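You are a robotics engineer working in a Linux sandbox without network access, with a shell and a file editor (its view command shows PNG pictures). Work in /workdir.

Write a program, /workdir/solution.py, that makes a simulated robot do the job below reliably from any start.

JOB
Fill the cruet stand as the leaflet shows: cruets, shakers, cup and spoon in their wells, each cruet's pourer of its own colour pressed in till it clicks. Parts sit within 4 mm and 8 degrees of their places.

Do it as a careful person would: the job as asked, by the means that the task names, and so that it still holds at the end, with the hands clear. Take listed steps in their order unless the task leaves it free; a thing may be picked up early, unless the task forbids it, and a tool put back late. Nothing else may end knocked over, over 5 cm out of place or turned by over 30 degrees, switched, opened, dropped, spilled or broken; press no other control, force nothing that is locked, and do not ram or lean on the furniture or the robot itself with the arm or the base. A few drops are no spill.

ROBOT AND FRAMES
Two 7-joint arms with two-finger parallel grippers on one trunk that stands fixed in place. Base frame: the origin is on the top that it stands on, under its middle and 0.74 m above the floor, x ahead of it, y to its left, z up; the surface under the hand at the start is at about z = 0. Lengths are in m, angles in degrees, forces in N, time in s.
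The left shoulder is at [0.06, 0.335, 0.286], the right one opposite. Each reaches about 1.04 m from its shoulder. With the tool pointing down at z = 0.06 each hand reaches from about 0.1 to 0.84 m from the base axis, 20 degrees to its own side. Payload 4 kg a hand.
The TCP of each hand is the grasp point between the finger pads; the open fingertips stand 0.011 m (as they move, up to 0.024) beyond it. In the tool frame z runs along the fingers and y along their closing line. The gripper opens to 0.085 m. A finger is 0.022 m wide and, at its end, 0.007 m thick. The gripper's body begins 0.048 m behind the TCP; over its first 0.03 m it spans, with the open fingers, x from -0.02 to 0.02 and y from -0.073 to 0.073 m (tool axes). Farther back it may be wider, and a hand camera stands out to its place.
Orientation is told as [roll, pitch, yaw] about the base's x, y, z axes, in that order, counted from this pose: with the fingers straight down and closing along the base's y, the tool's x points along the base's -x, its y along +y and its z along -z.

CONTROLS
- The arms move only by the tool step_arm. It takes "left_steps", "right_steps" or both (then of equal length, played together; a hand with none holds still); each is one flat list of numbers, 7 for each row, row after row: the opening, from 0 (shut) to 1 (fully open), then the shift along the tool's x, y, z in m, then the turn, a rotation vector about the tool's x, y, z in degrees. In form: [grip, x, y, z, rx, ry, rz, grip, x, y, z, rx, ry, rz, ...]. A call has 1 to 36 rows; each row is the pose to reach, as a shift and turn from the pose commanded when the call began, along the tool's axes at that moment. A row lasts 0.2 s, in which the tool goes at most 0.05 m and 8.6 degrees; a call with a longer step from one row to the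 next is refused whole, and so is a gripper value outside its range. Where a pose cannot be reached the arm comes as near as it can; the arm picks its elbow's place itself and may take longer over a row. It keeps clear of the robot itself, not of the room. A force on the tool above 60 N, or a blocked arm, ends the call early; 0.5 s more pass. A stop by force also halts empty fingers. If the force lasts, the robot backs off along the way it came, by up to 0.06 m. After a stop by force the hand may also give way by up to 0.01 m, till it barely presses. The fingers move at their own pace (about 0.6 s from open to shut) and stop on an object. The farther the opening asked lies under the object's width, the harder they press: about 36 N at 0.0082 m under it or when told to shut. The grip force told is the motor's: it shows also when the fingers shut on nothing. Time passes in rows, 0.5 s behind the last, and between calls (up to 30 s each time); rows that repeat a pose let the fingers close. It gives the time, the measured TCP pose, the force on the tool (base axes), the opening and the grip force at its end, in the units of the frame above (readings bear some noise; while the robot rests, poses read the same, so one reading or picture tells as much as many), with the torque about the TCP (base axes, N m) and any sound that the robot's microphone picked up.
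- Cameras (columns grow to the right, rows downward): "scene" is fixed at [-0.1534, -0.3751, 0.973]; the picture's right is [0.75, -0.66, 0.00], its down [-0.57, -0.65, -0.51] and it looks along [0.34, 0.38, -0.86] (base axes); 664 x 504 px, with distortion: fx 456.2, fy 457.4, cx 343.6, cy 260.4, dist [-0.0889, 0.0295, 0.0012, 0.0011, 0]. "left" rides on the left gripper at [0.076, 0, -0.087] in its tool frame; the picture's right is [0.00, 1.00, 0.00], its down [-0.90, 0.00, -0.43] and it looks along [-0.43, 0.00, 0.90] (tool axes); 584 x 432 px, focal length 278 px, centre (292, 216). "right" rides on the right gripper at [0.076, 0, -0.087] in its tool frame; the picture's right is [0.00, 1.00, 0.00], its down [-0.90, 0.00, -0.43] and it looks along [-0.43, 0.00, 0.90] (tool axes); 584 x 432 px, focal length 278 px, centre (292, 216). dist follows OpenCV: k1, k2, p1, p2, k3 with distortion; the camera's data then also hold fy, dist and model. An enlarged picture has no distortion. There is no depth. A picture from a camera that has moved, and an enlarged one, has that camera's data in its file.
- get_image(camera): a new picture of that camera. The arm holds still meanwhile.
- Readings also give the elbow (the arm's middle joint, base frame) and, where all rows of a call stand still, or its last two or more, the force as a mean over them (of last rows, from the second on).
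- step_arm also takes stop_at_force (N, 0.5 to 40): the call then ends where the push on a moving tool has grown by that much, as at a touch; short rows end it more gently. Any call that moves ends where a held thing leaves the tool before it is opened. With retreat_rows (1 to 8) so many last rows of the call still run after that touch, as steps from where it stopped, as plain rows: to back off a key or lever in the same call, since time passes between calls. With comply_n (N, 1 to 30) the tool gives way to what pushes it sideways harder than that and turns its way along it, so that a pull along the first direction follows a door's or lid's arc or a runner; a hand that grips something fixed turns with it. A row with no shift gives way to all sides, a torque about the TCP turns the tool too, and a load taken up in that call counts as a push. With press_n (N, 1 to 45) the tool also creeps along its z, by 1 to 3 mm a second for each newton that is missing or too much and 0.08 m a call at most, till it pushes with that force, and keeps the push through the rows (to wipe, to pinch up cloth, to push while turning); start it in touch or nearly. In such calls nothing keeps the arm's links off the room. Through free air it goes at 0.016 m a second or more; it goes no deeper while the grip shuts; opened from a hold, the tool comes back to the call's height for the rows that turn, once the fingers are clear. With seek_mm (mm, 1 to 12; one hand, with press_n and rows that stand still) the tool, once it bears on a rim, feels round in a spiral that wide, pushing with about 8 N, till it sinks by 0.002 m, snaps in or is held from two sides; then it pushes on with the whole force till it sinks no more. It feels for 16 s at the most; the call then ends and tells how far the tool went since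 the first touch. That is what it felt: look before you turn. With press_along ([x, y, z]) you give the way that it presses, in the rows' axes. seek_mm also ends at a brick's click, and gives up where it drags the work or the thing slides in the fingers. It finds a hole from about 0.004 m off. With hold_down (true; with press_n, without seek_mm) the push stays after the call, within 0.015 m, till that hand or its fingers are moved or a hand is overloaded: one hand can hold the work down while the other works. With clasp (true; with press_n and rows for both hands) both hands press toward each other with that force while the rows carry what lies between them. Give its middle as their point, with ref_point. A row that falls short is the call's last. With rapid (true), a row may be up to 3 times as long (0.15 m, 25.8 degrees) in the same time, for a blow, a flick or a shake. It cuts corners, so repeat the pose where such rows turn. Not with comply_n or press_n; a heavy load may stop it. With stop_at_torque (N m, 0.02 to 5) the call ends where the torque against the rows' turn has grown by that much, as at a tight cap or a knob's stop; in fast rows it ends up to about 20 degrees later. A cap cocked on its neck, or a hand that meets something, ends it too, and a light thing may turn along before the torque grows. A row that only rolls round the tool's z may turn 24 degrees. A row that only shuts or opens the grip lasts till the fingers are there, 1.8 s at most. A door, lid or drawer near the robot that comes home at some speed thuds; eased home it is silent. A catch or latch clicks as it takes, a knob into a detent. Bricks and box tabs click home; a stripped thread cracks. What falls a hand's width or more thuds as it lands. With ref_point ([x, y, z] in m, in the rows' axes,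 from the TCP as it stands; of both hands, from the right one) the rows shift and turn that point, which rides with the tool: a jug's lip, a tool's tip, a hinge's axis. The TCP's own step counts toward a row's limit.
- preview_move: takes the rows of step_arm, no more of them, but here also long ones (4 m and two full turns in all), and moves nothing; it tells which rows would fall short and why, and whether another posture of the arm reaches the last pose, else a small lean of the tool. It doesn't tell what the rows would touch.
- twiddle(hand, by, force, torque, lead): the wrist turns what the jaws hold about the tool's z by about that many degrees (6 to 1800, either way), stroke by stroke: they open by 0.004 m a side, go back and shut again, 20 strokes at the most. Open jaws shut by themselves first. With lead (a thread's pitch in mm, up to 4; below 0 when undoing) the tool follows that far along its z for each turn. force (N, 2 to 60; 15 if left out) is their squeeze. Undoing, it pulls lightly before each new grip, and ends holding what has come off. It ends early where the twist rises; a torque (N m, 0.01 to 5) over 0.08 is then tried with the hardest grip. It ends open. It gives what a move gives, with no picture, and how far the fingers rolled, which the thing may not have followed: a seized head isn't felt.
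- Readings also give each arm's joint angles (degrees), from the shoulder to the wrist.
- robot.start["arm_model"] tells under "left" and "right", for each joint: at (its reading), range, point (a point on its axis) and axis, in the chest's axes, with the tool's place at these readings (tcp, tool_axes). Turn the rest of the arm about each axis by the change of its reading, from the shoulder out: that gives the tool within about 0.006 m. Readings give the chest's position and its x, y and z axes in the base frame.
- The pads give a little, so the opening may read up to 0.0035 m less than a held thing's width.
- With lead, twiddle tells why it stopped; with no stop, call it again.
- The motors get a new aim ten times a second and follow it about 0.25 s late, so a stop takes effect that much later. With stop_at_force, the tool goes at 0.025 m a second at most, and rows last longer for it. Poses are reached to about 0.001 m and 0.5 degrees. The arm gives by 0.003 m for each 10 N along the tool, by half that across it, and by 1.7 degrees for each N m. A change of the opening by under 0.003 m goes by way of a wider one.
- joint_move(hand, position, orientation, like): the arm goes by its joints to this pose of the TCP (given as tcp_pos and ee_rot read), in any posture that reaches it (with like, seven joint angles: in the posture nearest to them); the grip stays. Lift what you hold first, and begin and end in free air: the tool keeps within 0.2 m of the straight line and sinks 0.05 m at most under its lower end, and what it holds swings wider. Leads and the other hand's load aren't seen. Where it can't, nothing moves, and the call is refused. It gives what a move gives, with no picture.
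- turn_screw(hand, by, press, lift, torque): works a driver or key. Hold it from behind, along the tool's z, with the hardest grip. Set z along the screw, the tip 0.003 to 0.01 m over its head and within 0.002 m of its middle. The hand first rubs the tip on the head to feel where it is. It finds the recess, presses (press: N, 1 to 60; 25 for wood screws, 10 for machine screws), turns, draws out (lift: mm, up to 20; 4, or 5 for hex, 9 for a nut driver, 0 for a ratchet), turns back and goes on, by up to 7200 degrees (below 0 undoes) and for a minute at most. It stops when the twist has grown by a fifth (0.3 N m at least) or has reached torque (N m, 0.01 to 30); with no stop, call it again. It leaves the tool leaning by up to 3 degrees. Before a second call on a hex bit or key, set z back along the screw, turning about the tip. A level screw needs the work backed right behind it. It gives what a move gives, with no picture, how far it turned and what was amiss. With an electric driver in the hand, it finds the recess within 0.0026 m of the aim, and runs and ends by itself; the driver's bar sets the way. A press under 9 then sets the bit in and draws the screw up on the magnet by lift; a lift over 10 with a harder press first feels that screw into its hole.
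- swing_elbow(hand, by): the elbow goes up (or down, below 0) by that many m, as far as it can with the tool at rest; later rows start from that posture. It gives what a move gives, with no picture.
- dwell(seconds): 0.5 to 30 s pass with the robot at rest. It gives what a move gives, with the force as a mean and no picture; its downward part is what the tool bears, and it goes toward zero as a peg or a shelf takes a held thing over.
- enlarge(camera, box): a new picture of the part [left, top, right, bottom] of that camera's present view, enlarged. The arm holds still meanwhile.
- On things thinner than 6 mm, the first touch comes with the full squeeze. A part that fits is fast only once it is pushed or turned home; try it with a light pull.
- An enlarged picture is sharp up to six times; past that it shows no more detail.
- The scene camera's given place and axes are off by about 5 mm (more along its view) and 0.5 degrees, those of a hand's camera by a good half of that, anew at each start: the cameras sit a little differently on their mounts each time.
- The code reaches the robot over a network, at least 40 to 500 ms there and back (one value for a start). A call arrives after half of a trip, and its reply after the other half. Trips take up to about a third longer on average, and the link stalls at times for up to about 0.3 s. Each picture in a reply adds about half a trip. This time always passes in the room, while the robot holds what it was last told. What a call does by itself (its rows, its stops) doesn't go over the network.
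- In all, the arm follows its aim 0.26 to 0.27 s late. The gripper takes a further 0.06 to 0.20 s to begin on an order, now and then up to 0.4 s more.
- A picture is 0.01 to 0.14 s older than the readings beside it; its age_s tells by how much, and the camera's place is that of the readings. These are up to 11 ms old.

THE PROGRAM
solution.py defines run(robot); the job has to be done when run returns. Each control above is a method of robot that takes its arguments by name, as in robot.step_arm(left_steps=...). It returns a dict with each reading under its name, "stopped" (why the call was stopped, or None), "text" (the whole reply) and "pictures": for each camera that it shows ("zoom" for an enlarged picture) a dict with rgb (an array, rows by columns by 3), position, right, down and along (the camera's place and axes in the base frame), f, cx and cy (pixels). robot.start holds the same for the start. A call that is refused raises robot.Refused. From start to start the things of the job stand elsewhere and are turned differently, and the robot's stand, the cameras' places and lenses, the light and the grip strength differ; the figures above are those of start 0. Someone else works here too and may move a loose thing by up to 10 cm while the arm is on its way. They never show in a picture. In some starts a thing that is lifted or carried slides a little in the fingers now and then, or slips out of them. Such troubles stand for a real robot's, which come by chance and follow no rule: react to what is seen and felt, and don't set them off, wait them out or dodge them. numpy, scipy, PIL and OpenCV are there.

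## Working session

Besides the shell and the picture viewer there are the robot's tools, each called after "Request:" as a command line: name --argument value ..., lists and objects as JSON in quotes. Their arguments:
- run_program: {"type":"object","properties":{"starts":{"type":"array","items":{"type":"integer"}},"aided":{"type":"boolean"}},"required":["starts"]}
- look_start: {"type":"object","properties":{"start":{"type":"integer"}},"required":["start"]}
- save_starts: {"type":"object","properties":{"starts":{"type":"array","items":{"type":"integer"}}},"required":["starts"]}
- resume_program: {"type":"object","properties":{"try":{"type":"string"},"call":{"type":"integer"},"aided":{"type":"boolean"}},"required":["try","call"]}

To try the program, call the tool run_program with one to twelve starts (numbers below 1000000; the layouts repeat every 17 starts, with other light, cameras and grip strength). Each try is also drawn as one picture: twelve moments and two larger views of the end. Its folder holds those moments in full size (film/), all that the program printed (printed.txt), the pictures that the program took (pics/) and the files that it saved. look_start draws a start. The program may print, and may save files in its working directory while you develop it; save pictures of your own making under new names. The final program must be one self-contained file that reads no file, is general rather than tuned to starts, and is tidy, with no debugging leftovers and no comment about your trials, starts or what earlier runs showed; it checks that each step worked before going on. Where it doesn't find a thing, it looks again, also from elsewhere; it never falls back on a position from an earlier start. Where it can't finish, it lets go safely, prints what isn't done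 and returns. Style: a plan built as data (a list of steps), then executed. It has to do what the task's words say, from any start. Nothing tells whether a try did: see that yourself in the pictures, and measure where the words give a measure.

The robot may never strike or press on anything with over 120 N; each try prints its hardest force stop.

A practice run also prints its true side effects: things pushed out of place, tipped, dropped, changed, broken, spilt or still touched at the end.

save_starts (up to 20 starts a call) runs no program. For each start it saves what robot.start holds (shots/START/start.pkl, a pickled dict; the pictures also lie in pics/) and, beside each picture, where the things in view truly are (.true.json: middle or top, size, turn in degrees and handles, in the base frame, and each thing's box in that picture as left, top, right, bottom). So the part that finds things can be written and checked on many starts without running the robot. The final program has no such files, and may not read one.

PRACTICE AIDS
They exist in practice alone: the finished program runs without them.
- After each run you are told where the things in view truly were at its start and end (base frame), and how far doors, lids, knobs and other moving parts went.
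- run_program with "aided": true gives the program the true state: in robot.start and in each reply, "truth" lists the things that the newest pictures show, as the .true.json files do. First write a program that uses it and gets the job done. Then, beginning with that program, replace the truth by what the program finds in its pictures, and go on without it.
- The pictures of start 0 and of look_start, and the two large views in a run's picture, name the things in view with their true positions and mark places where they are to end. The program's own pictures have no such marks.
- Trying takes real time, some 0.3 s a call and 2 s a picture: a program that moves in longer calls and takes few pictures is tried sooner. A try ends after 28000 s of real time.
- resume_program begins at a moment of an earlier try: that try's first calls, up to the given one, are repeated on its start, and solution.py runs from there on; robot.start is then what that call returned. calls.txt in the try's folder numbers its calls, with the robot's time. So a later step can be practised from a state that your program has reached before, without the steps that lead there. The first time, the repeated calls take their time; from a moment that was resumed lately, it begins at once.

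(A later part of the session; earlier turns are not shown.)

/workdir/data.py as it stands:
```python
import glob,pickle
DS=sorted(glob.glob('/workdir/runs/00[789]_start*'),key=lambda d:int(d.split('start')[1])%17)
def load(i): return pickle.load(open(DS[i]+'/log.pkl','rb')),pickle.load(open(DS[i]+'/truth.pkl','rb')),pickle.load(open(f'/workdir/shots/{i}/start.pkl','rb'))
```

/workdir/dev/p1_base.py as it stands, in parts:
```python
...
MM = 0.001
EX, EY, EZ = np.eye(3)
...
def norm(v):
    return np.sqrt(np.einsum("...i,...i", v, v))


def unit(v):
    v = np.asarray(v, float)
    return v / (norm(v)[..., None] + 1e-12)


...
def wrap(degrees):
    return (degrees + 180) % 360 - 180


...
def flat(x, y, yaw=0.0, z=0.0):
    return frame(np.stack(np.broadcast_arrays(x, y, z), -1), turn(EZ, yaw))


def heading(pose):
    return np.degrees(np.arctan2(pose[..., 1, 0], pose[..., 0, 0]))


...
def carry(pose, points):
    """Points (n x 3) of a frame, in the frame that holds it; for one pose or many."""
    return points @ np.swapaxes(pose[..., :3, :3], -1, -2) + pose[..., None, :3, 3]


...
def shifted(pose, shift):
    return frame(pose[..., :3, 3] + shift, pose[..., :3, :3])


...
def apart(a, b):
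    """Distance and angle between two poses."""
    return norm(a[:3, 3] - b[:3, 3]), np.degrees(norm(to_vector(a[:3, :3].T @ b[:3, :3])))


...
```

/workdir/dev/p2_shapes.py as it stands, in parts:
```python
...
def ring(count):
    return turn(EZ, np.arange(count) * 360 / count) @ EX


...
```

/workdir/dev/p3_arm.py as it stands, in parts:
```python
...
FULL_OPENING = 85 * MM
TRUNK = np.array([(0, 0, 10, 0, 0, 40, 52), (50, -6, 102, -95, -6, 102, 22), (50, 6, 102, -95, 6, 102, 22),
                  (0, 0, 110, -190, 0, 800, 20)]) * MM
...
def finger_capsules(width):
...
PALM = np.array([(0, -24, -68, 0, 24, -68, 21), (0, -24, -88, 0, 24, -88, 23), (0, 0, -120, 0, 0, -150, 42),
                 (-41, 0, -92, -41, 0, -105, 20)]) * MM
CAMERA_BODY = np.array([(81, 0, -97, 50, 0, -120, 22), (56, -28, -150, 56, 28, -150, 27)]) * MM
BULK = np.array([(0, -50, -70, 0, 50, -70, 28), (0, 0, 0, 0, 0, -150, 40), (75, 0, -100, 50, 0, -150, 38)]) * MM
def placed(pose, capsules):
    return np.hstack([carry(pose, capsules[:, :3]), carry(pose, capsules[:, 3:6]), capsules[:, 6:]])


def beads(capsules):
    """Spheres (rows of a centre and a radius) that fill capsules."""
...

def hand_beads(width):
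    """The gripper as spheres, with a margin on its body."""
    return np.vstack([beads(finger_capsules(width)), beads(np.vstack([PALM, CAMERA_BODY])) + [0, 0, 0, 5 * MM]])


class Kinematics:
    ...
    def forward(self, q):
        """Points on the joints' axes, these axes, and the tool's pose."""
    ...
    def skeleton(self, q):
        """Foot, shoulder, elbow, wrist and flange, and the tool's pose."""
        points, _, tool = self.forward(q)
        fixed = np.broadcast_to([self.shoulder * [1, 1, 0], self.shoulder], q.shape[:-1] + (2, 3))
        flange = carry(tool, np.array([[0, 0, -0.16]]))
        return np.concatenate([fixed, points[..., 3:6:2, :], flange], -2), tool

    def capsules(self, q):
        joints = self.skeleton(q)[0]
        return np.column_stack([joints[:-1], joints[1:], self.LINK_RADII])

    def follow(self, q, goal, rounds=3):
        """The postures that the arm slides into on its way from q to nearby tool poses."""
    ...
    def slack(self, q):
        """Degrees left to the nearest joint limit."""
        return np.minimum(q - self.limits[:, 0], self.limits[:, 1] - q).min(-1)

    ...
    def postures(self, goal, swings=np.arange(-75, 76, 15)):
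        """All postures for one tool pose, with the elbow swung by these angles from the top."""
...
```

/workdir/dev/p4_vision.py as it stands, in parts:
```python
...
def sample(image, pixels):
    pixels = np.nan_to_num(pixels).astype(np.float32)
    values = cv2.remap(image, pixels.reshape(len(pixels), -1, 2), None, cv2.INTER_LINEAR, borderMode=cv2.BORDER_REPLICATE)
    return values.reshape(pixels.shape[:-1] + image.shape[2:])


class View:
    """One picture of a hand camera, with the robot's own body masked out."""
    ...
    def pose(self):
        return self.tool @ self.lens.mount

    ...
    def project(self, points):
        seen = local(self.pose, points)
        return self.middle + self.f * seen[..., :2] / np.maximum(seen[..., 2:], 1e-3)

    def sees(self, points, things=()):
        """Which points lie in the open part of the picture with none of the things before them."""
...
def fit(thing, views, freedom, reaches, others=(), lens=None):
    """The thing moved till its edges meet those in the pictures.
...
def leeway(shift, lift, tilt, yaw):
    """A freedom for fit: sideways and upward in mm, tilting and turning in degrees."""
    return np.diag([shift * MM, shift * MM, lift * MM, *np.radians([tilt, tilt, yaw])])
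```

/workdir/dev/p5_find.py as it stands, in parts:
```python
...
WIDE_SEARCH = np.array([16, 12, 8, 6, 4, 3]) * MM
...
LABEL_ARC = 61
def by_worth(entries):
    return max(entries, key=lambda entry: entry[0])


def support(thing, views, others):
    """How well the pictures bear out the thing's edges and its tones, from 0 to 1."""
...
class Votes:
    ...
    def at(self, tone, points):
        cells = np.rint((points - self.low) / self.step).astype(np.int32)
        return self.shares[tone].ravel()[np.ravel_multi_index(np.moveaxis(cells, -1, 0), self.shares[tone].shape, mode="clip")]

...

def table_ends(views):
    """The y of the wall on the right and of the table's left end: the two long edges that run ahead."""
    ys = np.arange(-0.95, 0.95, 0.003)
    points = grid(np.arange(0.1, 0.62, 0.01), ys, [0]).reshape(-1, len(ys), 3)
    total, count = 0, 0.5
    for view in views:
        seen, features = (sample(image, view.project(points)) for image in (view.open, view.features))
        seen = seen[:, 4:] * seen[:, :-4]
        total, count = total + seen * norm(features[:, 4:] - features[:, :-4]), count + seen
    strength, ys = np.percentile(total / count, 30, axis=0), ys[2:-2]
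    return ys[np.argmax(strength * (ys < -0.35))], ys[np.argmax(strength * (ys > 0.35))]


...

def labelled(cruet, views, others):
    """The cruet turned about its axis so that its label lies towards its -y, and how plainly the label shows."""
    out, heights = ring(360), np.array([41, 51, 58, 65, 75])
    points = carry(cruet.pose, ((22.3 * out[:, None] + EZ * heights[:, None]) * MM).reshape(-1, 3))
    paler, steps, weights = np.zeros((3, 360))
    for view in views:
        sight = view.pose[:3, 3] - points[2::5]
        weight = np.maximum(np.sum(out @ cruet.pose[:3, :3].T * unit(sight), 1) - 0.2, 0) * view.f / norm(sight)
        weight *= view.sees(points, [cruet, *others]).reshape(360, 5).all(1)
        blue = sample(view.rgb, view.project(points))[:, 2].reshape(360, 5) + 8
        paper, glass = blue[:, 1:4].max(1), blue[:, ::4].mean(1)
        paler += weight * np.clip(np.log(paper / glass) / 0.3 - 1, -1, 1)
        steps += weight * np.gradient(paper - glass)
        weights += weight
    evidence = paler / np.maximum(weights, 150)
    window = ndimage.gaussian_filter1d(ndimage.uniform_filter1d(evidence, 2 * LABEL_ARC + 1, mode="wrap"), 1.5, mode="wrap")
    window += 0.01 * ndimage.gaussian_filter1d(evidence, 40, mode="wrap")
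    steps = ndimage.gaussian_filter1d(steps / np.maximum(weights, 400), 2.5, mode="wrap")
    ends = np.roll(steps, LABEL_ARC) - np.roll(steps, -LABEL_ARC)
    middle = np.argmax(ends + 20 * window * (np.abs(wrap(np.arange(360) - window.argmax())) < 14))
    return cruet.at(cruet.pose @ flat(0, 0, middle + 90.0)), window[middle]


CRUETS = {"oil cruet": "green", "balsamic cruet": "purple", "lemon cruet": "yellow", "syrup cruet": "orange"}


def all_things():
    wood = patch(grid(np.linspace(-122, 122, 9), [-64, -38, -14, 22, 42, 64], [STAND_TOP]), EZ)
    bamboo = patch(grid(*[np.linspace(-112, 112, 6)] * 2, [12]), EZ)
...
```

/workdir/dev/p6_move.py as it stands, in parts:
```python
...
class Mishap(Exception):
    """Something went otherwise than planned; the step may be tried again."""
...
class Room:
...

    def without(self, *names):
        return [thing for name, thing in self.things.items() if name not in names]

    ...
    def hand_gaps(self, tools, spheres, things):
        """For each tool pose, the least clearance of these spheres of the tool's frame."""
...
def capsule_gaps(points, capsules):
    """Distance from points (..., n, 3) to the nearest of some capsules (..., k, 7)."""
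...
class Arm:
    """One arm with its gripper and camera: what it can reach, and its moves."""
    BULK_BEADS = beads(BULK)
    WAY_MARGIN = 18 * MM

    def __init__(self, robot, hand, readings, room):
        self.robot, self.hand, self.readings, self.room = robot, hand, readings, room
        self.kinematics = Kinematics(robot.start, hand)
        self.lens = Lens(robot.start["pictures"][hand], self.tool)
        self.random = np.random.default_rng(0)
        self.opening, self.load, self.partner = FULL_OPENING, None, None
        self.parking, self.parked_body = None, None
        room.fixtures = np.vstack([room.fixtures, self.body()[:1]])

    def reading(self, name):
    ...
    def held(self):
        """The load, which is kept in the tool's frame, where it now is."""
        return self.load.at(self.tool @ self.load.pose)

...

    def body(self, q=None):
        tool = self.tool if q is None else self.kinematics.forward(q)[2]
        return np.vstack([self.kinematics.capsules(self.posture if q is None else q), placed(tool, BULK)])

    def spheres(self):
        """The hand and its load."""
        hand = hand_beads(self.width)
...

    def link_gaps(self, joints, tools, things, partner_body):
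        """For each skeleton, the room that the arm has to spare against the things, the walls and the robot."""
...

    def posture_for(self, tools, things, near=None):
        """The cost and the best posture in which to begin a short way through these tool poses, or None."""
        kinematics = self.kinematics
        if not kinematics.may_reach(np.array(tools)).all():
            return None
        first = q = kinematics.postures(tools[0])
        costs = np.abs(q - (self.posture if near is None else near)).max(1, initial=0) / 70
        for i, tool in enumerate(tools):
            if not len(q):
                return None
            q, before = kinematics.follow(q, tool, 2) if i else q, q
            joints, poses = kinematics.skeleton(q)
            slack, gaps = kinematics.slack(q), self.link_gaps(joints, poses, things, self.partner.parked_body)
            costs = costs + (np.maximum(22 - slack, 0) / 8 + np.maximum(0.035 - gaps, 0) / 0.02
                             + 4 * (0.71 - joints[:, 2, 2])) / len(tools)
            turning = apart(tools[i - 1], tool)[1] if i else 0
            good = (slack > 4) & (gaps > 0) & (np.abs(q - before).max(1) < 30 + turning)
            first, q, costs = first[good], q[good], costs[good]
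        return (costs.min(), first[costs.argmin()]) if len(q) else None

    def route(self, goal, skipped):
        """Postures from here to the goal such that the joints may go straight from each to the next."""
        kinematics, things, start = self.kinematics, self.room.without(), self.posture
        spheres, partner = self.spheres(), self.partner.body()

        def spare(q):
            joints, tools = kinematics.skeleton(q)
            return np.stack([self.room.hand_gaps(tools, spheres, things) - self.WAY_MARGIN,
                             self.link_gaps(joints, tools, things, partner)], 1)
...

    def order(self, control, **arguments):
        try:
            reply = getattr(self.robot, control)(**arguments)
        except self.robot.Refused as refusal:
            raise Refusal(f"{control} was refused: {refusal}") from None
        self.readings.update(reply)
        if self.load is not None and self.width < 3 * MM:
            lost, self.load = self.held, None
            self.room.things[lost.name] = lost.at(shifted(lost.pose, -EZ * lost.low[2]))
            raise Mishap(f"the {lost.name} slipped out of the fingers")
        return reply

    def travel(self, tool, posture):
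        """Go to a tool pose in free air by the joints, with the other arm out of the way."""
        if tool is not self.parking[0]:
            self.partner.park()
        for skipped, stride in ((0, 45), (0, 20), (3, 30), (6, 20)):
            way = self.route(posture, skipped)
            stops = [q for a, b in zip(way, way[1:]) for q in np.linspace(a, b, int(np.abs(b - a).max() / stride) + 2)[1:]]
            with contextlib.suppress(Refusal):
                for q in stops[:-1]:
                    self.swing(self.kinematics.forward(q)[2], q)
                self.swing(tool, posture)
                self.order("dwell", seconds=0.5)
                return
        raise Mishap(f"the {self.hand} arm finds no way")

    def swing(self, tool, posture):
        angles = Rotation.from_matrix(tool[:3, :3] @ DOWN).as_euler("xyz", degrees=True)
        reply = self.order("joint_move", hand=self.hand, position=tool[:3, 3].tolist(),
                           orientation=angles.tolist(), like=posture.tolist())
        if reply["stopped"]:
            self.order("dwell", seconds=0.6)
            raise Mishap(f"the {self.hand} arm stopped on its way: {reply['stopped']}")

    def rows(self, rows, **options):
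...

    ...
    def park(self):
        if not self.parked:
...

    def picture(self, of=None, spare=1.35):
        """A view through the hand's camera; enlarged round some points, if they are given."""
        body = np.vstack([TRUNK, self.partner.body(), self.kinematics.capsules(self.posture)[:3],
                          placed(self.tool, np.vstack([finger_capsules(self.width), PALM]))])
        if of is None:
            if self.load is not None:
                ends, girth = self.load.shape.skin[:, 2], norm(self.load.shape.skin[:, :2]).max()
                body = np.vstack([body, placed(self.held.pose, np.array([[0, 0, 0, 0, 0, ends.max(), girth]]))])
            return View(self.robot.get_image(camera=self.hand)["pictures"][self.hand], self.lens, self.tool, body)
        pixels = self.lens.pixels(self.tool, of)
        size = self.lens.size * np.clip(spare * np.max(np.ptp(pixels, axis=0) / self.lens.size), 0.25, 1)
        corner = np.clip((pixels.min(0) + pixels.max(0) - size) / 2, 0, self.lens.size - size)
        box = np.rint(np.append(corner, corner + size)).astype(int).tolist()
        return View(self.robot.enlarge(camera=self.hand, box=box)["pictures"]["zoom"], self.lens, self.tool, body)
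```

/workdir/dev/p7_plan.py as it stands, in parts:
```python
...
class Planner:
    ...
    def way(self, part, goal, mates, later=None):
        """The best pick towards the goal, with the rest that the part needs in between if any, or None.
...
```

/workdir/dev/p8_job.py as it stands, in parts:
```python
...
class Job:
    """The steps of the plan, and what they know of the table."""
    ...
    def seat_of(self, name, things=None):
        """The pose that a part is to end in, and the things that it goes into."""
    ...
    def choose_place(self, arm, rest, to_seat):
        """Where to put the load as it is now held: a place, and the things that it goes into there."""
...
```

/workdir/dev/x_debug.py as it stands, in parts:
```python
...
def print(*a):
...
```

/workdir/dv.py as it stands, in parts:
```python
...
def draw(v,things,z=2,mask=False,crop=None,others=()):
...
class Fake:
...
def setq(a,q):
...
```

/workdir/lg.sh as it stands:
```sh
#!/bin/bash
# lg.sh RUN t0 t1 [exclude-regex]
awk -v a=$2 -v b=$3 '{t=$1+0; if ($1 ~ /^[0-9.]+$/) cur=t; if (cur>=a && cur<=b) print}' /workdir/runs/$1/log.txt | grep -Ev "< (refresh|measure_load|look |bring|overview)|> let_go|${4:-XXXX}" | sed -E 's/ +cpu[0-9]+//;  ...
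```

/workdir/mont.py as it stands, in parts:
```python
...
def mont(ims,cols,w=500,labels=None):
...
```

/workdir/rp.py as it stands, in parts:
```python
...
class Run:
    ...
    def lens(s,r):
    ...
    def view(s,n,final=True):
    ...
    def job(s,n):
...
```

```bash
cd /workdir && X="find_part|polish|> take|> look|check_stand|> put|> lower|< put|< lower|> bring|free_hands|labelled|sitting|search|support stand"; grep -h -B2 "is not where it was" runs/017_start{3,4,12,14}/log.txt | grep support | sed -E 's/ +/ /g' | cut -c1-130 | head -14; echo; W=140 ./lg.sh 017_start4 660 1030 "$X|support|f15" | head -50
```

```text
1030.8 support pepper shaker@[455. 236. 46.] err[ 48.3 -48.3 -0.7] tilt 0/0 yaw 0/-87.0 [v156] 0.02
1030.8 support pepper shaker@[455. 236. 46.] err[ 48.3 -48.3 -0.7] tilt 0/0 yaw 0/-87.0 [v152,v153,v154,v155] 0.41
1253.1 support spoon@[ 378. -238. 15.] err[ 0.4 0.5 -0.5] tilt 8/82 yaw 0/0.0 [v188] 0.08
1253.1 support spoon@[ 378. -238. 15.] err[ 0.4 0.5 -0.5] tilt 8/82 yaw 0/0.0 [v184,v185,v186,v187] 0.56
1276.1 support spoon@[ 378. -237. 16.] err[ 0.3 0.6 -0.3] tilt 8/82 yaw 1/0.0 [v193] 0.07
1276.1 support spoon@[ 378. -237. 16.] err[ 0.3 0.6 -0.3] tilt 8/82 yaw 1/0.0 [v189,v190,v191,v192] 0.58
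1299.3 support spoon@[ 378. -238. 16.] err[ 0.3 0.3 -0.2] tilt 8/82 yaw 1/0.0 [v198] 0.08
1299.3 support spoon@[ 378. -238. 16.] err[ 0.3 0.3 -0.2] tilt 8/82 yaw 1/0.0 [v194,v195,v196,v197] 0.60
1319.1 support spoon@[ 378. -238. 16.] err[ 0.2 0.2 -0.3] tilt 8/82 yaw 1/0.0 [v203] 0.06
1319.1 support spoon@[ 378. -238. 16.] err[ 0.2 0.2 -0.3] tilt 8/82 yaw 1/0.0 [v199,v200,v201,v202] 0.59
1338.9 support spoon@[ 378. -238. 15.] err[ 0.1 0.3 -1.2] tilt 9/82 yaw 0/0.0 [v208] 0.07
1338.9 support spoon@[ 378. -238. 15.] err[ 0.1 0.3 -1.2] tilt 9/82 yaw 0/0.0 [v204,v205,v206,v207] 0.58
1358.2 support spoon@[ 378. -238. 15.] err[ 0.2 0.3 -1.1] tilt 9/82 yaw 0/0.0 [v213] 0.07
1358.2 support spoon@[ 378. -238. 15.] err[ 0.2 0.3 -1.1] tilt 9/82 yaw 0/0.0 [v209,v210,v211,v212] 0.59

 665.5 < way yellow pourer@[216. -331. 29.] err[0.6 0.4 0. ] tilt 0/0 yaw 0/5.0 = Pick(right c3.8 slant30 w27 z37 restNone)
 693.7 call 429 {f5} [222.5 -332.4 37.3] F [-0.2, -0.4, -0.4] w38.9 
 696.0 PRINT the fingers missed the yellow pourer
 698.9 call 431 {f15} [248.7 -331. 121.2] F [0.4, -0.3, 0.3] w38.9 
 711.5 < way yellow pourer@[215. -331. 29.] err[-0.1 0.2 0. ] tilt 0/0 yaw 0/5.0 = Pick(left c4.1 slant15 w27 z38 restNone)
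 739.5 call 456 {f5} [219. -331.5 38.5] F [0.1, -0.2, -0.3] w39.1 
 745.0 call 459 {f15} [218.9 -331.1 82.4] F [0.5, 0.3, -0.1] w26.2 
 745.0 load v101 best 0.45 moved [6.6 -0.1 -3.4] 45.0deg w26.2 yellow pourer@[221. -331. 70.] err[6.3 -0.2 -3.5] tilt 45/1 yaw -0/5.0
 745.0 < choose_place left = [Place(c3.4 [357. 25. 118.] yaw134),[lemon cruet]]
 756.7 load v104 best 0.47 moved [4.9 -5.4 -6. ] 57.4deg w26.2 yellow pourer@[362. 19. 186.] err[0.5 0.1 -3.7] tilt 57/45 yaw 135/142.0
 756.7 < choose_place left = [Place(c2.7 [358. 25. 118.] yaw-1),[lemon cruet]]
 767.5 load v107 best 0.36 moved [-0.9 0.1 -0.4] 2.1deg w26.2 yellow pourer@[357. 25. 191.] err[-3.9 0.6 -2.8] tilt 2/12 yaw -1/5.0
 776.5 call 480 {f12} [368.9 24.9 156.7] F [0.1, -0.3, 2.3] w26.2 STOP touch
 779.2 call 481 {'press_n': 30} [369.1 23.3 155.6] F [-2.0, 2.2, 29.8] w26.2 heard:snap 
 800.7 < way orange pourer@[450. -209. 41.] err[0. 0.5 0. ] tilt 0/0 yaw 150/-105.0 = Pick(right c1.4 slant0 w27 z39 restNone)
 814.4 call 504 {f5} [448.9 -209.4 52.3] F [-0.7, 0.1, 0.4] w38.9 
 820.0 call 507 {f15} [449.2 -209.3 97.9] F [-0.1, 0.0, -0.2] w26.5 
 820.0 load v114 best 0.47 moved [1.1 0.4 1.4] 1.2deg w26.5 orange pourer@[451. -209. 88.] err[1.4 0.5 1.4] tilt 1/1 yaw 150/-104.0
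 820.0 < choose_place right = [Place(c0.5 [360. -43. 118.] yaw152),[syrup cruet]]
 824.7 load v116 best 0.50 moved [0.3 0.1 0.3] 0.2deg w26.5 orange pourer@[360. -43. 192.] err[1.3 0.9 1.9] tilt 1/1 yaw 152/-103.0
 832.8 call 517 {f12} [357.9 -42.8 158.5] F [0.6, -0.7, 1.1] w26.5 heard:snap STOP touch
 865.2 < way green pourer@[332. -501. 12.] err[-0.1 -0.1 -0.7] tilt 92/93 yaw -93/-91.0 = Pick(right c13.5 slant90 w27 z22 rest[420. -289. 2
 883.3 call 549 {f5} [326.3 -494.9 33.3] F [-0.2, 0.4, 0.7] w38.7 
 888.8 call 552 {f15} [327.1 -495. 78.3] F [-0.7, -0.6, -0.2] w26.9 
 888.8 load v124 best 0.15 moved [-0.2 1. 4. ] 13.0deg w26.9 green pourer@[332. -500. 61.] err[-0.7 1. 4.2] tilt 80/93 yaw -89/-92.0
 888.8 < choose_place right = [Place(c6.6 [358. 158. 118.] yaw-75),[oil cruet]]
 888.8 PRINT no clear way for the right arm
 888.8 < choose_place right = [Place(c1.8 [420. -289. 25.] yaw0),[]]
 897.4 load v125 best 0.42 moved [0.4 -1.2 -0.9] 11.2deg w26.9 green pourer@[420. -261. 69.] err[0.3 -1. 2.4] tilt 101/103 yaw -4/2.0
 897.4 < choose_place right = [Place(c1.0 [420. -289. 25.] yaw0),[]]
 902.9 load v126 best 0.53 moved [-0. -0.1 -0.7] 2.2deg w26.9 green pourer@[420. -260. 70.] err[0.5 -1.7 1.9] tilt 92/92 yaw -1/0.0
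 908.7 call 568 {f5} [418.4 -266.1 46.7] F [0.6, 0.3, 0.9] w26.9 STOP touch
 916.2 call 572 {f15} [417.3 -265.1 137.7] F [0.3, 0.4, -0.9] w36.4 
 925.3 < way green pourer@[419. -259. 25.] err[-0.1 0.4 -0.4] tilt 92/93 yaw -1/0.0 = Pick(left c7.4 slant60 w27 z30 restNone)
 954.1 call 598 {f5} [418.3 -256.2 41. ] F [0.9, -0.4, -0.2] w39.1 
 959.7 call 601 {f15} [417.9 -256.3 86.4] F [-0.8, -0.7, 0.0] w26.4 
 959.7 load v132 best 0.50 moved [-0.1 0.5 0.4] 1.0deg w26.4 green pourer@[418. -258. 70.] err[-0.2 -0.1 0.3] tilt 92/93 yaw -1/0.0
 959.7 < choose_place left = [Place(c3.0 [358. 158. 118.] yaw150),[oil cruet]]
 969.9 load v134 best 0.47 moved [0.1 0.2 -0. ] 0.5deg w26.4 green pourer@[358. 157. 193.] err[0.3 0.4 0.8] tilt 1/2 yaw 150/127.0
 977.8 call 613 {f12} [368.9 168.3 152.5] F [0.3, 0.7, 0.6] w26.4 STOP touch
 980.5 call 614 {'press_n': 30} [369.2 168.1 151.7] F [-0.1, 3.7, 30.1] w26.4 
 983.4 call 615 {f15} [367.4 167.8 181.5] F [0.2, 0.4, -0.7] w26.4 
 983.4 < choose_place left = [Place(c2.1 [358. 157. 118.] yaw165),[oil cruet]]
 986.4 load v137 best 0.30 moved [0.2 0.2 -14.4] 8.2deg w26.4 green pourer@[358. 157. 178.] err[0.2 0.2 -14. ] tilt 8/1 yaw 165/142.0
 986.4 < choose_place left = [Place(c1.5 [358. 157. 118.] yaw165),[oil cruet]]
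 990.1 load v140 best 0.43 moved [1.1 2. -3.3] 42.3deg w26.4 green pourer@[359. 159. 189.] err[2.9 3.8 -17.2] tilt 42/9 yaw 162/142.0
 990.1 < choose_place left = [Place(c0.7 [358. 157. 118.] yaw150),[oil cruet]]
 995.6 load v143 best 0.22 moved [3.3 3.1 3.6] 2.8deg w26.4 green pourer@[361. 160. 196.] err[14.2 13.8 -5.4] tilt 3/52 yaw 150/130.0
1005.0 call 634 {f12} [350.2 149.9 159.6] F [1.1, 0.6, -1.6] w26.4 
1007.7 call 635 {'press_n': 30} [349.8 149.7 105.8] F [0.7, 0.0, 0.8] w26.4 
```

```bash
cd /workdir
grep -h "labelled.*syrup" runs/017_start{9,12}/log.txt | sed -E 's/ +/ /g; s/err\[[^]]*\]//' | cut -c1-120; cat t26.py
```

```text
 307.4 labelled [v41,v42,v43,v44] [syrup cruet@[420. 122. 59.]  tilt 0/0 yaw 170/10.0,-0.63]
 371.3 labelled [v50,v51,v52,v53] [syrup cruet@[276. -79. 73.]  tilt 1/0 yaw -3/110.0,0.27]
 484.3 labelled [v74,v75,v76,v77] [syrup cruet@[275. -80. 73.]  tilt 1/0 yaw -5/22.0,0.31]
 560.5 labelled [v87,v88,v89,v90] [syrup cruet@[275. -81. 73.]  tilt 0/0 yaw -64/-64.0,0.85]
 615.8 labelled [v100,v101,v102,v103] [syrup cruet@[276. -80. 73.]  tilt 0/0 yaw -91/-91.0,1.01]
 357.5 labelled [v43,v44,v45,v46] [syrup cruet@[270. 213. 71.]  tilt 0/0 yaw 104/104.0,0.41]
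 591.4 labelled [v81,v82,v83,v84] [syrup cruet@[ 358. -143. 73.]  tilt 1/0 yaw -90/-90.0,0.91]
 646.6 labelled [v94,v95,v96,v97] [syrup cruet@[ 358. -143. 73.]  tilt 1/0 yaw -120/-90.0,0.99]
 714.7 labelled [v107,v108,v109,v110] [syrup cruet@[ 358. -142. 72.]  tilt 1/0 yaw -60/-60.0,0.56]
 772.0 labelled [v120,v121,v122,v123] [syrup cruet@[ 358. -143. 73.]  tilt 1/0 yaw -130/-90.0,0.82]
from rp import *
# label estimates against the truth, on the recorded views
import collections
for name in sys.argv[1:]:
    R=Run(name); groups=[]
    for r in R.recs[:-1]:
        if 'read_labels' in r['stack']:
            if groups and groups[-1][-1]==r['number']-1: groups[-1].append(r['number'])
            else: groups.append([r['number']])
    for g in groups:
        j=R.job(g[-1]); V=[R.view(n) for n in g]; T=R.recs[g[-1]]['truth']; out=[]
        for c in CRUETS:
            if c not in j.seated: continue
            s=j.sitting(c,V); k,p=labelled(s or j.things[c],V,j.room.without(c))
            out.append('%s%s %5.1f (%.2f)'%(c[:3],'' if s else '?',wrap(heading(k.pose)-T[c]['yaw']),p))
        print(name,g[0],' '.join(out))
```

```bash
cd /workdir && cat > t28.py <<'EOF'
from rp import *
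ims=[];tags=[]
for name,ns in (('017_start12',(95,97,121,123)),('017_start9',(51,53,75,77))):
    R=Run(name)
    for n in ns:
        j=R.job(n); v=R.view(n); ims.append(draw(v,[],3,False,crop=j.things['syrup cruet'])); tags.append(name[4:]+' v%d'%n)
cv2.imwrite('tmp/m.png',mont(ims,4,400,tags))
EOF
python t28.py
```

```text
(no output)
```

View /workdir/tmp/m.png

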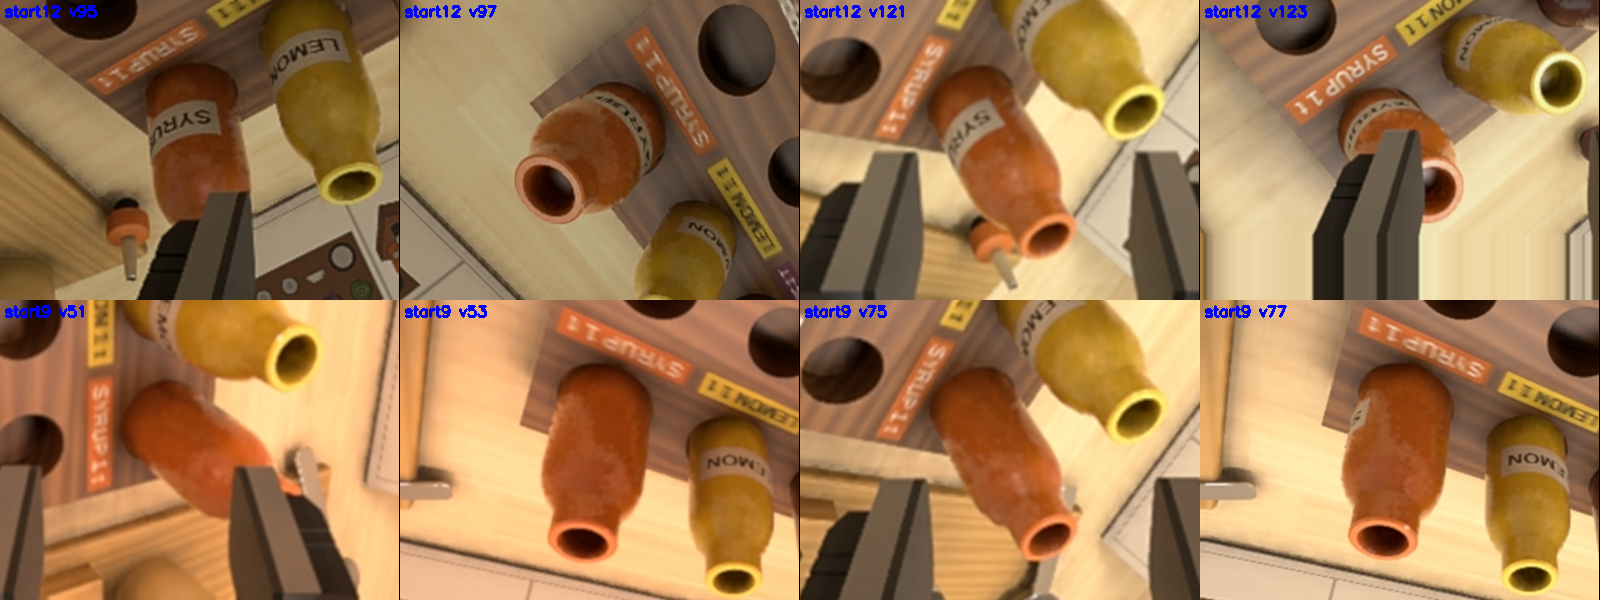

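```bash
cd /workdir && X="find_part|polish|> take|> look|check_stand|> put|> lower|< put|< lower|> bring|free_hands|labelled|search|support stand"; W=160 ./lg.sh 017_start12 1100 1170 "$X" | head -12; cat > t29.py <<'EOF'
from rp import *
def diag(arm,goal,tag):
    k=arm.kinematics; things=arm.room.without(); sp=arm.spheres(); pb=arm.partner.body()
    q=np.array([arm.posture,goal]); j,t=k.skeleton(q)
    print(tag,'q',np.round(q[0]),np.round(q[1]),'hand',arm.room.hand_gaps(t,sp,things)*1e3,'links',arm.link_gaps(j,t,things,pb)*1e3,'tcp',t[:,:3,3]*1e3)
S=pickle.load(open('shots/1/start.pkl','rb')); j=Job(Fake(S))
for a in j.arms: diag(a,a.parking[1],'L1 '+a.hand)
R=Run('017_start0'); j=R.job(154); w=j.planner.way(j.things['spoon'],*j.seat_of('spoon'))
setq(j.arms[1],j.arms[1].parking[1]); diag(w.arm,w.posture,'L0')
R=Run('017_start7'); j=R.job(140); a=j.arms[1]; p,m=j.choose_place(a,None,True); diag(a,p.posture,'L7')
EOF
python t29.py
```

```text
1103.0 call 752 {f5} [244.9 424.2 63. ] F [-0.3, -0.3, 0.5] w46.6 
1108.7 call 755 {f15} [245.1 425. 108.1] F [-0.3, 0.0, -0.1] w34.3 
1108.7 load v187 best 0.29 moved [-0.8 0.2 -0.5] 1.3deg w34.3 salt shaker@[236. 427. 80.] err[-0.8 0.5 -0.3] tilt 1/0 yaw 59/45.0
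1108.7 < choose_place left = [Place(c2.0 [286. -77. 14.] yaw-45),[stand]]
1119.1 load v190 best 0.27 moved [-0.4 -0.7 1.4] 17.4deg w34.3 salt shaker@[285. -78. 95.] err[0.1 0.8 4.1] tilt 17/2 yaw -44/-57.0
1119.1 < choose_place left = [Place(c1.9 [286. -78. 14.] yaw-90),[stand]]
1125.5 load v193 best 0.23 moved [-3.2 -0.8 -3.5] 33.6deg w34.3 salt shaker@[283. -79. 90.] err[-3.4 -0.7 1.1] tilt 34/19 yaw -88/-101.0
1125.5 < choose_place left = [Place(c1.1 [286. -78. 14.] yaw-45),[stand]]
1132.3 load v196 best 0.43 moved [1.1 1.8 -0.6] 15.0deg w34.3 salt shaker@[288. -76. 93.] err[-0.2 -0.4 2.1] tilt 15/15 yaw -44/-57.0
1132.3 < choose_place left = [Place(c1.3 [286. -78. 14.] yaw-45),[stand]]
1138.0 load v199 best 0.26 moved [0.5 0.2 3.4] 16.7deg w34.3 salt shaker@[287. -78. 97.] err[-0.4 -0.9 5. ] tilt 17/0 yaw -44/-57.0
1138.0 < choose_place left = [Place(c1.8 [286. -78. 14.] yaw-90),[stand]]
L1 left q [ 36.  45.  -6.  40.   4.  95. 141.] [-63. -10. -32.  72. -18.  94.  26.] hand [23. 23.] links [44. 44.] tcp [[541.6  -41.09 305.09]
 [400.   400.   560.  ]]
L1 right q [   8.    9.   40.   92.   -6.   81. -148.] [-38. -11. -27.  73.  -9.  92.   8.] hand [-127.45   23.  ] links [-122.37   42.15] tcp [[ 394.49 -486.91  340.28]
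 [ 400.   -320.    560.  ]]
L0 q [-65. -15. -41.  72. -19.  95.  17.] [ -81.  -37. -127.  124.  -20.   43.  -20.] hand [23. 23.] links [ 34.55 -31.66] tcp [[ 400.   -320.    560.  ]
 [ 237.3  -109.96   89.46]]
L7 q [ -37.  -78. -116.   92.   -5.   45.  -99.] [ 45.  30. -30. 122.  41.  62.  16.] hand [23. 21.] links [44. 44.] tcp [[ 142.53  163.35   69.16]
 [ 274.92 -143.49  122.56]]
```

```bash
cd /workdir && cp -r dev dev_017 && python - <<'EOF'
import re
p='dev/p6_move.py'; s=open(p).read()

s=s.replace('''        self.opening, self.load, self.partner = FULL_OPENING, None, None
        self.parking, self.parked_body = None, None
        room.fixtures = np.vstack([room.fixtures, self.body()[:1]])
''','''        self.opening, self.load, self.partner = FULL_OPENING, None, None
        self.parking, self.parked_body, self.dead_ends = None, None, np.zeros((0, 7))
        room.admit(self.body())
''')
s=s.replace('''    def without(self, *names):''','''    def admit(self, body):
        """Take in an arm as it stands at first: its foot stays there, and no wall is where it is."""
        self.fixtures = np.vstack([self.fixtures, body[:1]])
        self.bounds[0, 1] = min(self.bounds[0, 1], (body[:, [1, 4]] - body[:, 6:]).min())
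        self.bounds[1, 0] = max(self.bounds[1, 0], (body[:, [0, 3]] + body[:, 6:]).max())

    def without(self, *names):''',1)

s=s.replace('''    def body(self, q=None):
        tool = self.tool if q is None else self.kinematics.forward(q)[2]
        return np.vstack([self.kinematics.capsules(self.posture if q is None else q), placed(tool, BULK)])
''','''    def body(self, q=None, hand=BULK):
        """Capsules round the arm and its hand."""
        tool = self.tool if q is None else self.kinematics.forward(q)[2]
        return np.vstack([self.kinematics.capsules(self.posture if q is None else q), placed(tool, hand)])

    def load_capsules(self):
        if self.load is None:
            return np.zeros((0, 7))
        skin = self.load.shape.skin
        return placed(self.held.pose, np.array([[0, 0, 0, 0, 0, skin[:, 2].max(), norm(skin[:, :2]).max()]]))

    def obstacle(self):
        """What the other arm has to keep clear of: an empty hand is parked first, one with a load stays."""
        return self.parked_body if self.load is None else np.vstack([self.body(), self.load_capsules()])
''')

s=s.replace('''    def posture_for(self, tools, things, near=None):''','''    def posture_for(self, tools, things, near=None, partner_body=None):''')
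s=s.replace('''        first = q = kinematics.postures(tools[0])
        costs = np.abs(q - (self.posture if near is None else near)).max(1, initial=0) / 70
''','''        partner_body = self.partner.obstacle() if partner_body is None else partner_body
        first = q = kinematics.postures(tools[0])
        costs = np.abs(q - (self.posture if near is None else near)).max(1, initial=0) / 70
        costs += 8 * np.sum(np.abs(q[:, None] - self.dead_ends).max(2) < 40, 1)
''')
s=s.replace("self.link_gaps(joints, poses, things, self.partner.parked_body)","self.link_gaps(joints, poses, things, partner_body)")

a=s.index("    def route(self, goal, skipped):"); b=s.index("    def order(self, control")
s=s[:a]+s[b:]

s=s.replace('''        if self.load is not None and self.width < 3 * MM:
            lost, self.load = self.held, None
            self.room.things[lost.name] = lost.at(shifted(lost.pose, -EZ * lost.low[2]))
''','''        if self.load is not None and self.width < 3 * MM:
            lost, self.load = self.held, None
            self.room.things[lost.name] = lost.at(shifted(lost.pose, -EZ * lost.low[2]))
            self.order("dwell", seconds=3)
''')
a=s.index("    def travel(self, tool, posture):"); b=s.index("    def swing(self")
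s=s[:a]+'''    def travel(self, tool, posture):
        """Go to a tool pose in free air by the joints, with the other arm out of the way."""
        if tool is not self.parking[0] and self.partner.load is None:
            self.partner.park()
        for stride, direct in ((45, True), (20, True), (20, False), (12, False)):
            if not (way := Router(self, posture).way(direct)):
                break
            stops = [q for a, b in itertools.pairwise(way) for q in steps(a, b, stride)[1:]]
            with contextlib.suppress(Refusal):
                for q in stops[:-1]:
                    self.swing(self.kinematics.forward(q)[2], q)
                self.swing(tool, posture)
                self.order("dwell", seconds=0.5)
                return
        self.dead_ends = np.vstack([self.dead_ends, posture])
        raise Mishap(f"the {self.hand} arm finds no way")

'''+s[b:]

a=s.index("    def picture(self")
s=s[:a]+'''    def picture(self, of=None, spare=1.35):
        """A view through the hand's camera; enlarged round some points, if they are given."""
        body = np.vstack([TRUNK, self.partner.body(hand=hand_capsules(self.partner.width)),
                          self.kinematics.capsules(self.posture)[:3], placed(self.tool, hand_capsules(self.width)[:-2])])
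        if of is None:
            body = np.vstack([body, self.load_capsules(), self.partner.load_capsules()])
            return View(self.robot.get_image(camera=self.hand)["pictures"][self.hand], self.lens, self.tool, body)
        eye = (self.tool @ self.lens.mount)[:3, 3]
        body = body[capsule_gaps(eye[None], body[:, None])[:, 0] < norm(of - eye).max()]
        pixels = self.lens.pixels(self.tool, of)
        size = self.lens.size * np.clip(spare * np.max(np.ptp(pixels, axis=0) / self.lens.size), 0.2, 1)
        corner = np.clip((pixels.min(0) + pixels.max(0) - size) / 2, 0, self.lens.size - size)
        box = np.rint(np.append(corner, corner + size)).astype(int).tolist()
        return View(self.robot.enlarge(camera=self.hand, box=box)["pictures"]["zoom"], self.lens, self.tool, body)


def steps(a, b, stride):
    return np.linspace(a, b, int(np.abs(b - a).max() / stride) + 2)


class Router:
    """Finds postures from an arm's present one to a goal, such that the joints may go straight between them."""
    MARGIN = 18 * MM

    def __init__(self, arm, goal):
        self.arm, self.kinematics, self.ends = arm, arm.kinematics, np.array([arm.posture, goal])
        self.spheres, self.things = arm.spheres(), arm.room.without()
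        self.partner_body = np.vstack([arm.partner.body(), arm.partner.load_capsules()])
        self.tight = np.minimum(self.spare(self.ends), 0) - 2 * MM

    def spare(self, q):
        joints, tools = self.kinematics.skeleton(q)
        return np.stack([self.arm.room.hand_gaps(tools, self.spheres, self.things) - self.MARGIN,
                         self.arm.link_gaps(joints, tools, self.things, self.partner_body),
                         (self.kinematics.slack(q) - 3) * MM], 1)

    def free(self, q):
        """Which postures have room; near an end that has little, little will do."""
        gone = np.abs(q[:, None] - self.ends).max(2)[..., None]
        return (self.spare(q) > np.minimum(self.tight + 0.2 * MM * gone, 0).min(1)).all(1)

    def clear(self, *way):
        q = np.vstack([steps(a, b, 2) for a, b in itertools.pairwise(way)])
        return all(self.free(q[i::4]).all() for i in range(min(4, len(q))))

    def raised(self, q, height):
        """The posture with the hand and its load lifted, if need be, to this height."""
        for _ in range(3):
            tool = self.kinematics.forward(q)[2]
            lack = height - (carry(tool, self.spheres[:, :3])[:, 2] - self.spheres[:, 3]).min()
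            q = self.kinematics.follow(q, shifted(tool, EZ * min(lack, 0.12))) if lack > 0 else q
        return q

    def way(self, direct):
        """A way, or None. The direct ones go up, across and down; a load stays as low as it can."""
        start, goal = self.ends
        heights = (0.15, 0.2, 0.26, 0.32, 0.09, 0) if self.arm.load is None else (0.05, 0.08, 0.11, 0.155, 0.2, 0.26, 0)
        for height in heights if direct else ():
            way = [start, self.raised(start, height), self.raised(goal, height), goal]
            if self.clear(*way):
                return [start] + [b for a, b in itertools.pairwise(way) if np.abs(b - a).max() > 1e-3]
        way = self.search()
        for _ in range(40 if way else 0):
            i, j = sorted(self.arm.random.choice(len(way), 2, replace=False))
            if j > i + 1 and self.clear(way[i], way[j]):
                del way[i + 1:j]
        return way

    def grow(self, tree, aim, reach):
        """Extend a tree of ways from its nearest end towards a posture; the new way, if it got anywhere."""
        way = tree[norm(np.array([way[-1] for way in tree]) - aim).argmin()]
        q = steps(way[-1], aim, 2)[1:reach]
        if count := np.append(self.free(q), False).argmin():
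            tree.append(way + [q[count - 1]])
        return tree[-1] if count else None

    def search(self):
        """Grow random trees from both ends till they meet."""
        random, trees = self.arm.random, [[[end]] for end in self.ends]
        for attempt in range(900):
            side = attempt % 2
            if random.random() < 0.4:
                aim = trees[side][random.integers(len(trees[side]))][-1] + random.normal(0, 12, 7)
            else:
                aim = np.average(self.ends, 0, random.random(2)) + random.normal(0, min(12 + attempt / 6, 55), 7)
            if first := self.grow(trees[side], self.raised(aim, random.uniform(0, 0.25)), 20):
                second = self.grow(trees[1 - side], first[-1], 60)
                if second and np.allclose(first[-1], second[-1]):
                    return (first + second[-2::-1])[::-1 if side else 1]
        return None
'''
s=s.replace("    BULK_BEADS = beads(BULK)\n    WAY_MARGIN = 18 * MM\n","    BULK_BEADS = beads(BULK)\n")
open(p,'w').write(s)

p='dev/p3_arm.py'; s=open(p).read()
s=s.replace('''def hand_beads(width):''','''def hand_capsules(width):
    return np.vstack([finger_capsules(width), PALM, CAMERA_BODY])


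def hand_beads(width):''')
open(p,'w').write(s)
EOF
python -V; grep -n "def _err" -A3 dev/x_debug.py | head -2; python - <<'EOF'
import pickle
S=pickle.load(open('/workdir/shots/0/start.pkl','rb')); print(S['arm_model']['left']['range'])
EOF
```

```text
Python 3.13.15
25:def _err(thing):
26-    t = _state["truth"].get(_TRUE.get(thing.name, thing.name))
[[-175.0, 175.0], [-126.0, 126.0], [-175.0, 175.0], [2.0, 145.0], [-175.0, 175.0], [-117.0, 117.0], [-175.0, 175.0]]
```

```bash
cd /workdir && cat > t26.py <<'EOF'
from rp import *
import re
# label estimates against the truth, on the recorded views; cached cases
if not glob.glob('tmp/labels.pkl'):
    C=[]
    for name in ['017_start%d'%i for i in (0,3,4,6,7,9,12,14)]+['016_start0','016_start5']:
        R=Run(name)
        for l in open(R.dir+'/log.txt'):
            m=re.search(r'labelled \[(.*?)\] \[(\w+ cruet)',l)
            if not m: continue
            ns=[int(x) for x in re.findall(r'\d+',m[1])]; ns=list(range(ns[0],ns[-1]+1)); n=ns[-1]
            if n+1>=len(R.recs) or len([c for c in C if c[0]==name])>26: continue
            j=R.job(n+1); T=R.recs[n]['truth'][m[2]]
            if m[2] not in j.things or norm(j.things[m[2]].centre-T['centre'])>0.004 or T['tilt']>10: continue
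            C.append((name,ns,m[2],{k:t.pose for k,t in j.things.items()},T['yaw'],'read_labels' in R.recs[n]['stack']))
    pickle.dump(C,open('tmp/labels.pkl','wb'))
C=pickle.load(open('tmp/labels.pkl','rb')); runs={}; f,p=all_things(); AL={t.name:t for t in f+p}; rows=[]
for name,ns,c,poses,yaw,seated in C:
    if name not in runs: runs={name:Run(name)}
    V=[runs[name].view(n) for n in ns]; th={k:AL[k].at(v) for k,v in poses.items()}
    k,pl=labelled(th[c],V,[t for n,t in th.items() if n!=c]); rows.append((pl,wrap(heading(k.pose)-yaw),name[4:],ns[0],c[:3],seated))
rows.sort(reverse=True); a=np.array([r[:2] for r in rows])
for lo,hi in ((0.8,9),(0.6,0.8),(0.4,0.6),(0.2,0.4),(-9,0.2)):
    e=np.abs(a[(a[:,0]>lo)&(a[:,0]<=hi),1]); print(lo,len(e),np.round(np.percentile(e,[50,90,100])) if len(e) else '')
print(['%.2f %.0f %s v%d %s %s'%r for r in rows if abs(r[1])>3.5 and r[0]>0.2])
EOF
python - <<'EOF'
p='/workdir/dev/p5_find.py'; s=open(p).read()
a=s.index("def labelled("); b=s.index("CRUETS = {")
s=s[:a]+'''def labelled(cruet, views, others):
    """The cruet turned about its axis so that its label lies towards its -y, and how plainly the label shows."""
    out, heights = ring(360), np.array([41, 51, 58, 65, 75])
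    points = carry(cruet.pose, ((22.3 * out[:, None] + EZ * heights[:, None]) * MM).reshape(-1, 3))
    paler, changes, weights, squareness = np.zeros((4, 360))
    for view in views:
        sight = view.pose[:3, 3] - points[2::5]
        square = np.clip(np.sum(out @ cruet.pose[:3, :3].T * unit(sight), 1) / 0.2 - 1.3, 0, 1.5)
        square *= view.sees(points, [cruet, *others]).reshape(360, 5).all(1)
        weight = square ** 2 * view.f / norm(sight)
        blue = sample(view.rgb, view.project(points))[:, 2].reshape(360, 5) + 8
        paper, glass = blue[:, 1:4].max(1), blue[:, ::4].mean(1)
        paler += weight * np.clip(np.log(paper / glass) / 0.3 - 1, -1, 1)
        changes += weight * np.gradient(paper - glass)
        weights, squareness = weights + weight, np.maximum(squareness, square)
    trust = np.minimum(squareness, 1) / (weights + 1)
    evidence = paler * trust
    window = ndimage.gaussian_filter1d(ndimage.uniform_filter1d(evidence, 2 * LABEL_ARC + 1, mode="wrap"), 1.5, mode="wrap")
    window += 0.01 * ndimage.gaussian_filter1d(evidence, 40, mode="wrap")
    changes = ndimage.gaussian_filter1d(changes * trust, 2.5, mode="wrap")
    ends = np.roll(changes, LABEL_ARC) - np.roll(changes, -LABEL_ARC)
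    middle = np.argmax(ends + 20 * window * (np.abs(wrap(np.arange(360) - window.argmax())) < 14))
    sharpest = max(np.mean(side * evidence[(middle + way * (LABEL_ARC - side * np.arange(4, 12))) % 360])
                   for way in (-1, 1) for side in (-1,))
    return cruet.at(cruet.pose @ flat(0, 0, middle + 90.0)), min(1.5 * window[middle], sharpest)


'''+s[b:]
open(p,'w').write(s)
EOF
time python t26.py
```

```text
0.8 15 [1. 1. 1.]
0.6 24 [1. 1. 2.]
0.4 23 [1. 1. 2.]
0.2 29 [  1.   2. 113.]
-9 55 [  1.  89. 179.]
['0.30 -27 start9 v74 syr True', '0.29 -113 start9 v50 syr True']
real	0m23.365s
user	0m20.522s
sys	0m1.808s
```

```bash
cd /workdir && python - <<'EOF'
p='/workdir/dev/p5_find.py'; s=open(p).read()
s=s.replace('''    sharpest = max(np.mean(side * evidence[(middle + way * (LABEL_ARC - side * np.arange(4, 12))) % 360])
                   for way in (-1, 1) for side in (-1,))
    return cruet.at(cruet.pose @ flat(0, 0, middle + 90.0)), min(1.5 * window[middle], sharpest)
''','''    bare = max(-evidence[(middle + side * (LABEL_ARC + np.arange(4, 12))) % 360].mean() for side in (-1, 1))
    return cruet.at(cruet.pose @ flat(0, 0, middle + 90.0)), min(1.5 * window[middle], bare)
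''')
s=s.replace('''def table_ends(views):''','''def calibrated(stand, views):
    """The stand, whichever way round it is, fitted together with the lenses, which are left adjusted."""
    lenses, trials = list(dict.fromkeys(view.lens for view in views)), []
    given = [(lens.mount, lens.stretch) for lens in lenses]
    for yaw, aside in itertools.product((0, 180), (0, -12 * MM, 12 * MM)):
        guess = fit(stand.at(stand.pose @ flat(0, aside, yaw)), views, leeway(15, 0, 0, 5), WIDE_SEARCH[1:])
        if any(apart(guess.pose, earlier)[0] < 2 * MM and apart(guess.pose, earlier)[1] < 2 for *_, earlier in trials):
            continue
        first = guess.pose
        for lens in lenses * 2:
            guess = fit(guess, [view for view in views if view.lens is lens], leeway(10, 0, 0, 3),
                        np.array([12, 8, 5, 3, 2, 1, 1]) * MM, lens=lens)
        trials.append((support(guess, views, []), guess, [(lens.mount, lens.stretch) for lens in lenses], first))
        for lens, setting in zip(lenses, given):
            lens.mount, lens.stretch = setting
    _, stand, settings, _ = by_worth(trials)
    for lens, setting in zip(lenses, settings):
        lens.mount, lens.stretch = setting
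    return stand


def table_ends(views):''')
open(p,'w').write(s)
EOF
cat > t31.py <<'EOF'
from rp import *
import dv
for name in sys.argv[1:]:
    R=Run(name); V=[]
    for n in range(14):
        r=R.recs[n]; p=dict(r['picture']); p['rgb']=cv2.imdecode(np.frombuffer(p['rgb'],np.uint8),1)
        V.append(View(p,R.lens([x for x in R.recs[:14] if x['hand']==r['hand']][-1]),r['tool'],r['body']))
    T=R.recs[13]['truth']['cruet stand']; st=all_things()[0][0].at(R.recs[13]['things']['stand']); t0=time.time()
    s0=dv.support; L=[]
    def sup(t,v,o):
        x=s0(t,v,o); L.append('%.2f/%.0f/%.0f'%(x,norm(t.centre-T['centre'])*1e3,wrap(heading(t.pose)-T['yaw']))); return x
    dv.support=sup; s=calibrated(st,V); dv.support=s0
    print(name,(s.centre-T['centre'])*1e3,'%.1f'%wrap(heading(s.pose)-T['yaw']),L,'%.0fs'%(time.time()-t0))
EOF
python t31.py 017_start{2,0,3,4,6,7,9,12,14}
```

```text
017_start2 [0.07 0.3  0.  ] -0.1 ['0.30/7/180', '0.23/17/180', '0.26/0/180', '0.57/0/-0', '0.14/26/-0', '0.57/0/-0'] 3s
017_start0 [-0.5  -0.35  0.  ] 0.2 ['0.53/1/0', '0.53/1/0', '0.25/1/-179', '0.16/12/-180', '0.28/7/-180'] 2s
017_start3 [ 0.07 -0.27  0.  ] 0.1 ['0.46/0/0', '0.36/0/0', '0.46/0/0', '0.23/1/-180', '0.16/11/-180', '0.23/1/-180'] 3s
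017_start4 [-0.1  0.   0. ] 0.0 ['0.45/0/-0', '0.38/0/-0', '0.45/0/0', '0.21/0/-180', '0.14/12/-180', '0.21/7/177'] 3s
017_start6 [-0.26  0.11  0.  ] -0.4 ['0.49/0/-0', '0.49/0/-0', '0.49/0/-0', '0.23/0/180', '0.15/10/180', '0.25/7/180'] 3s
017_start7 [ 0.27 -0.08  0.  ] 0.2 ['0.57/0/0', '0.57/0/0', '0.57/0/0', '0.26/0/-180', '0.21/7/-180', '0.29/7/-180'] 3s
017_start9 [ 0.02 -0.27  0.  ] 0.1 ['0.51/0/0', '0.51/0/0', '0.25/1/-179', '0.24/1/-179', '0.25/6/180'] 2s
017_start12 [-0.33  0.17  0.  ] -0.1 ['0.53/0/-0', '0.53/0/-0', '0.53/0/-0', '0.25/1/180', '0.22/1/180', '0.29/5/180'] 3s
017_start14 [-0.24  0.19  0.  ] -0.3 ['0.58/0/-0', '0.58/0/-0', '0.27/0/180', '0.20/10/180', '0.29/3/-180'] 2s
```

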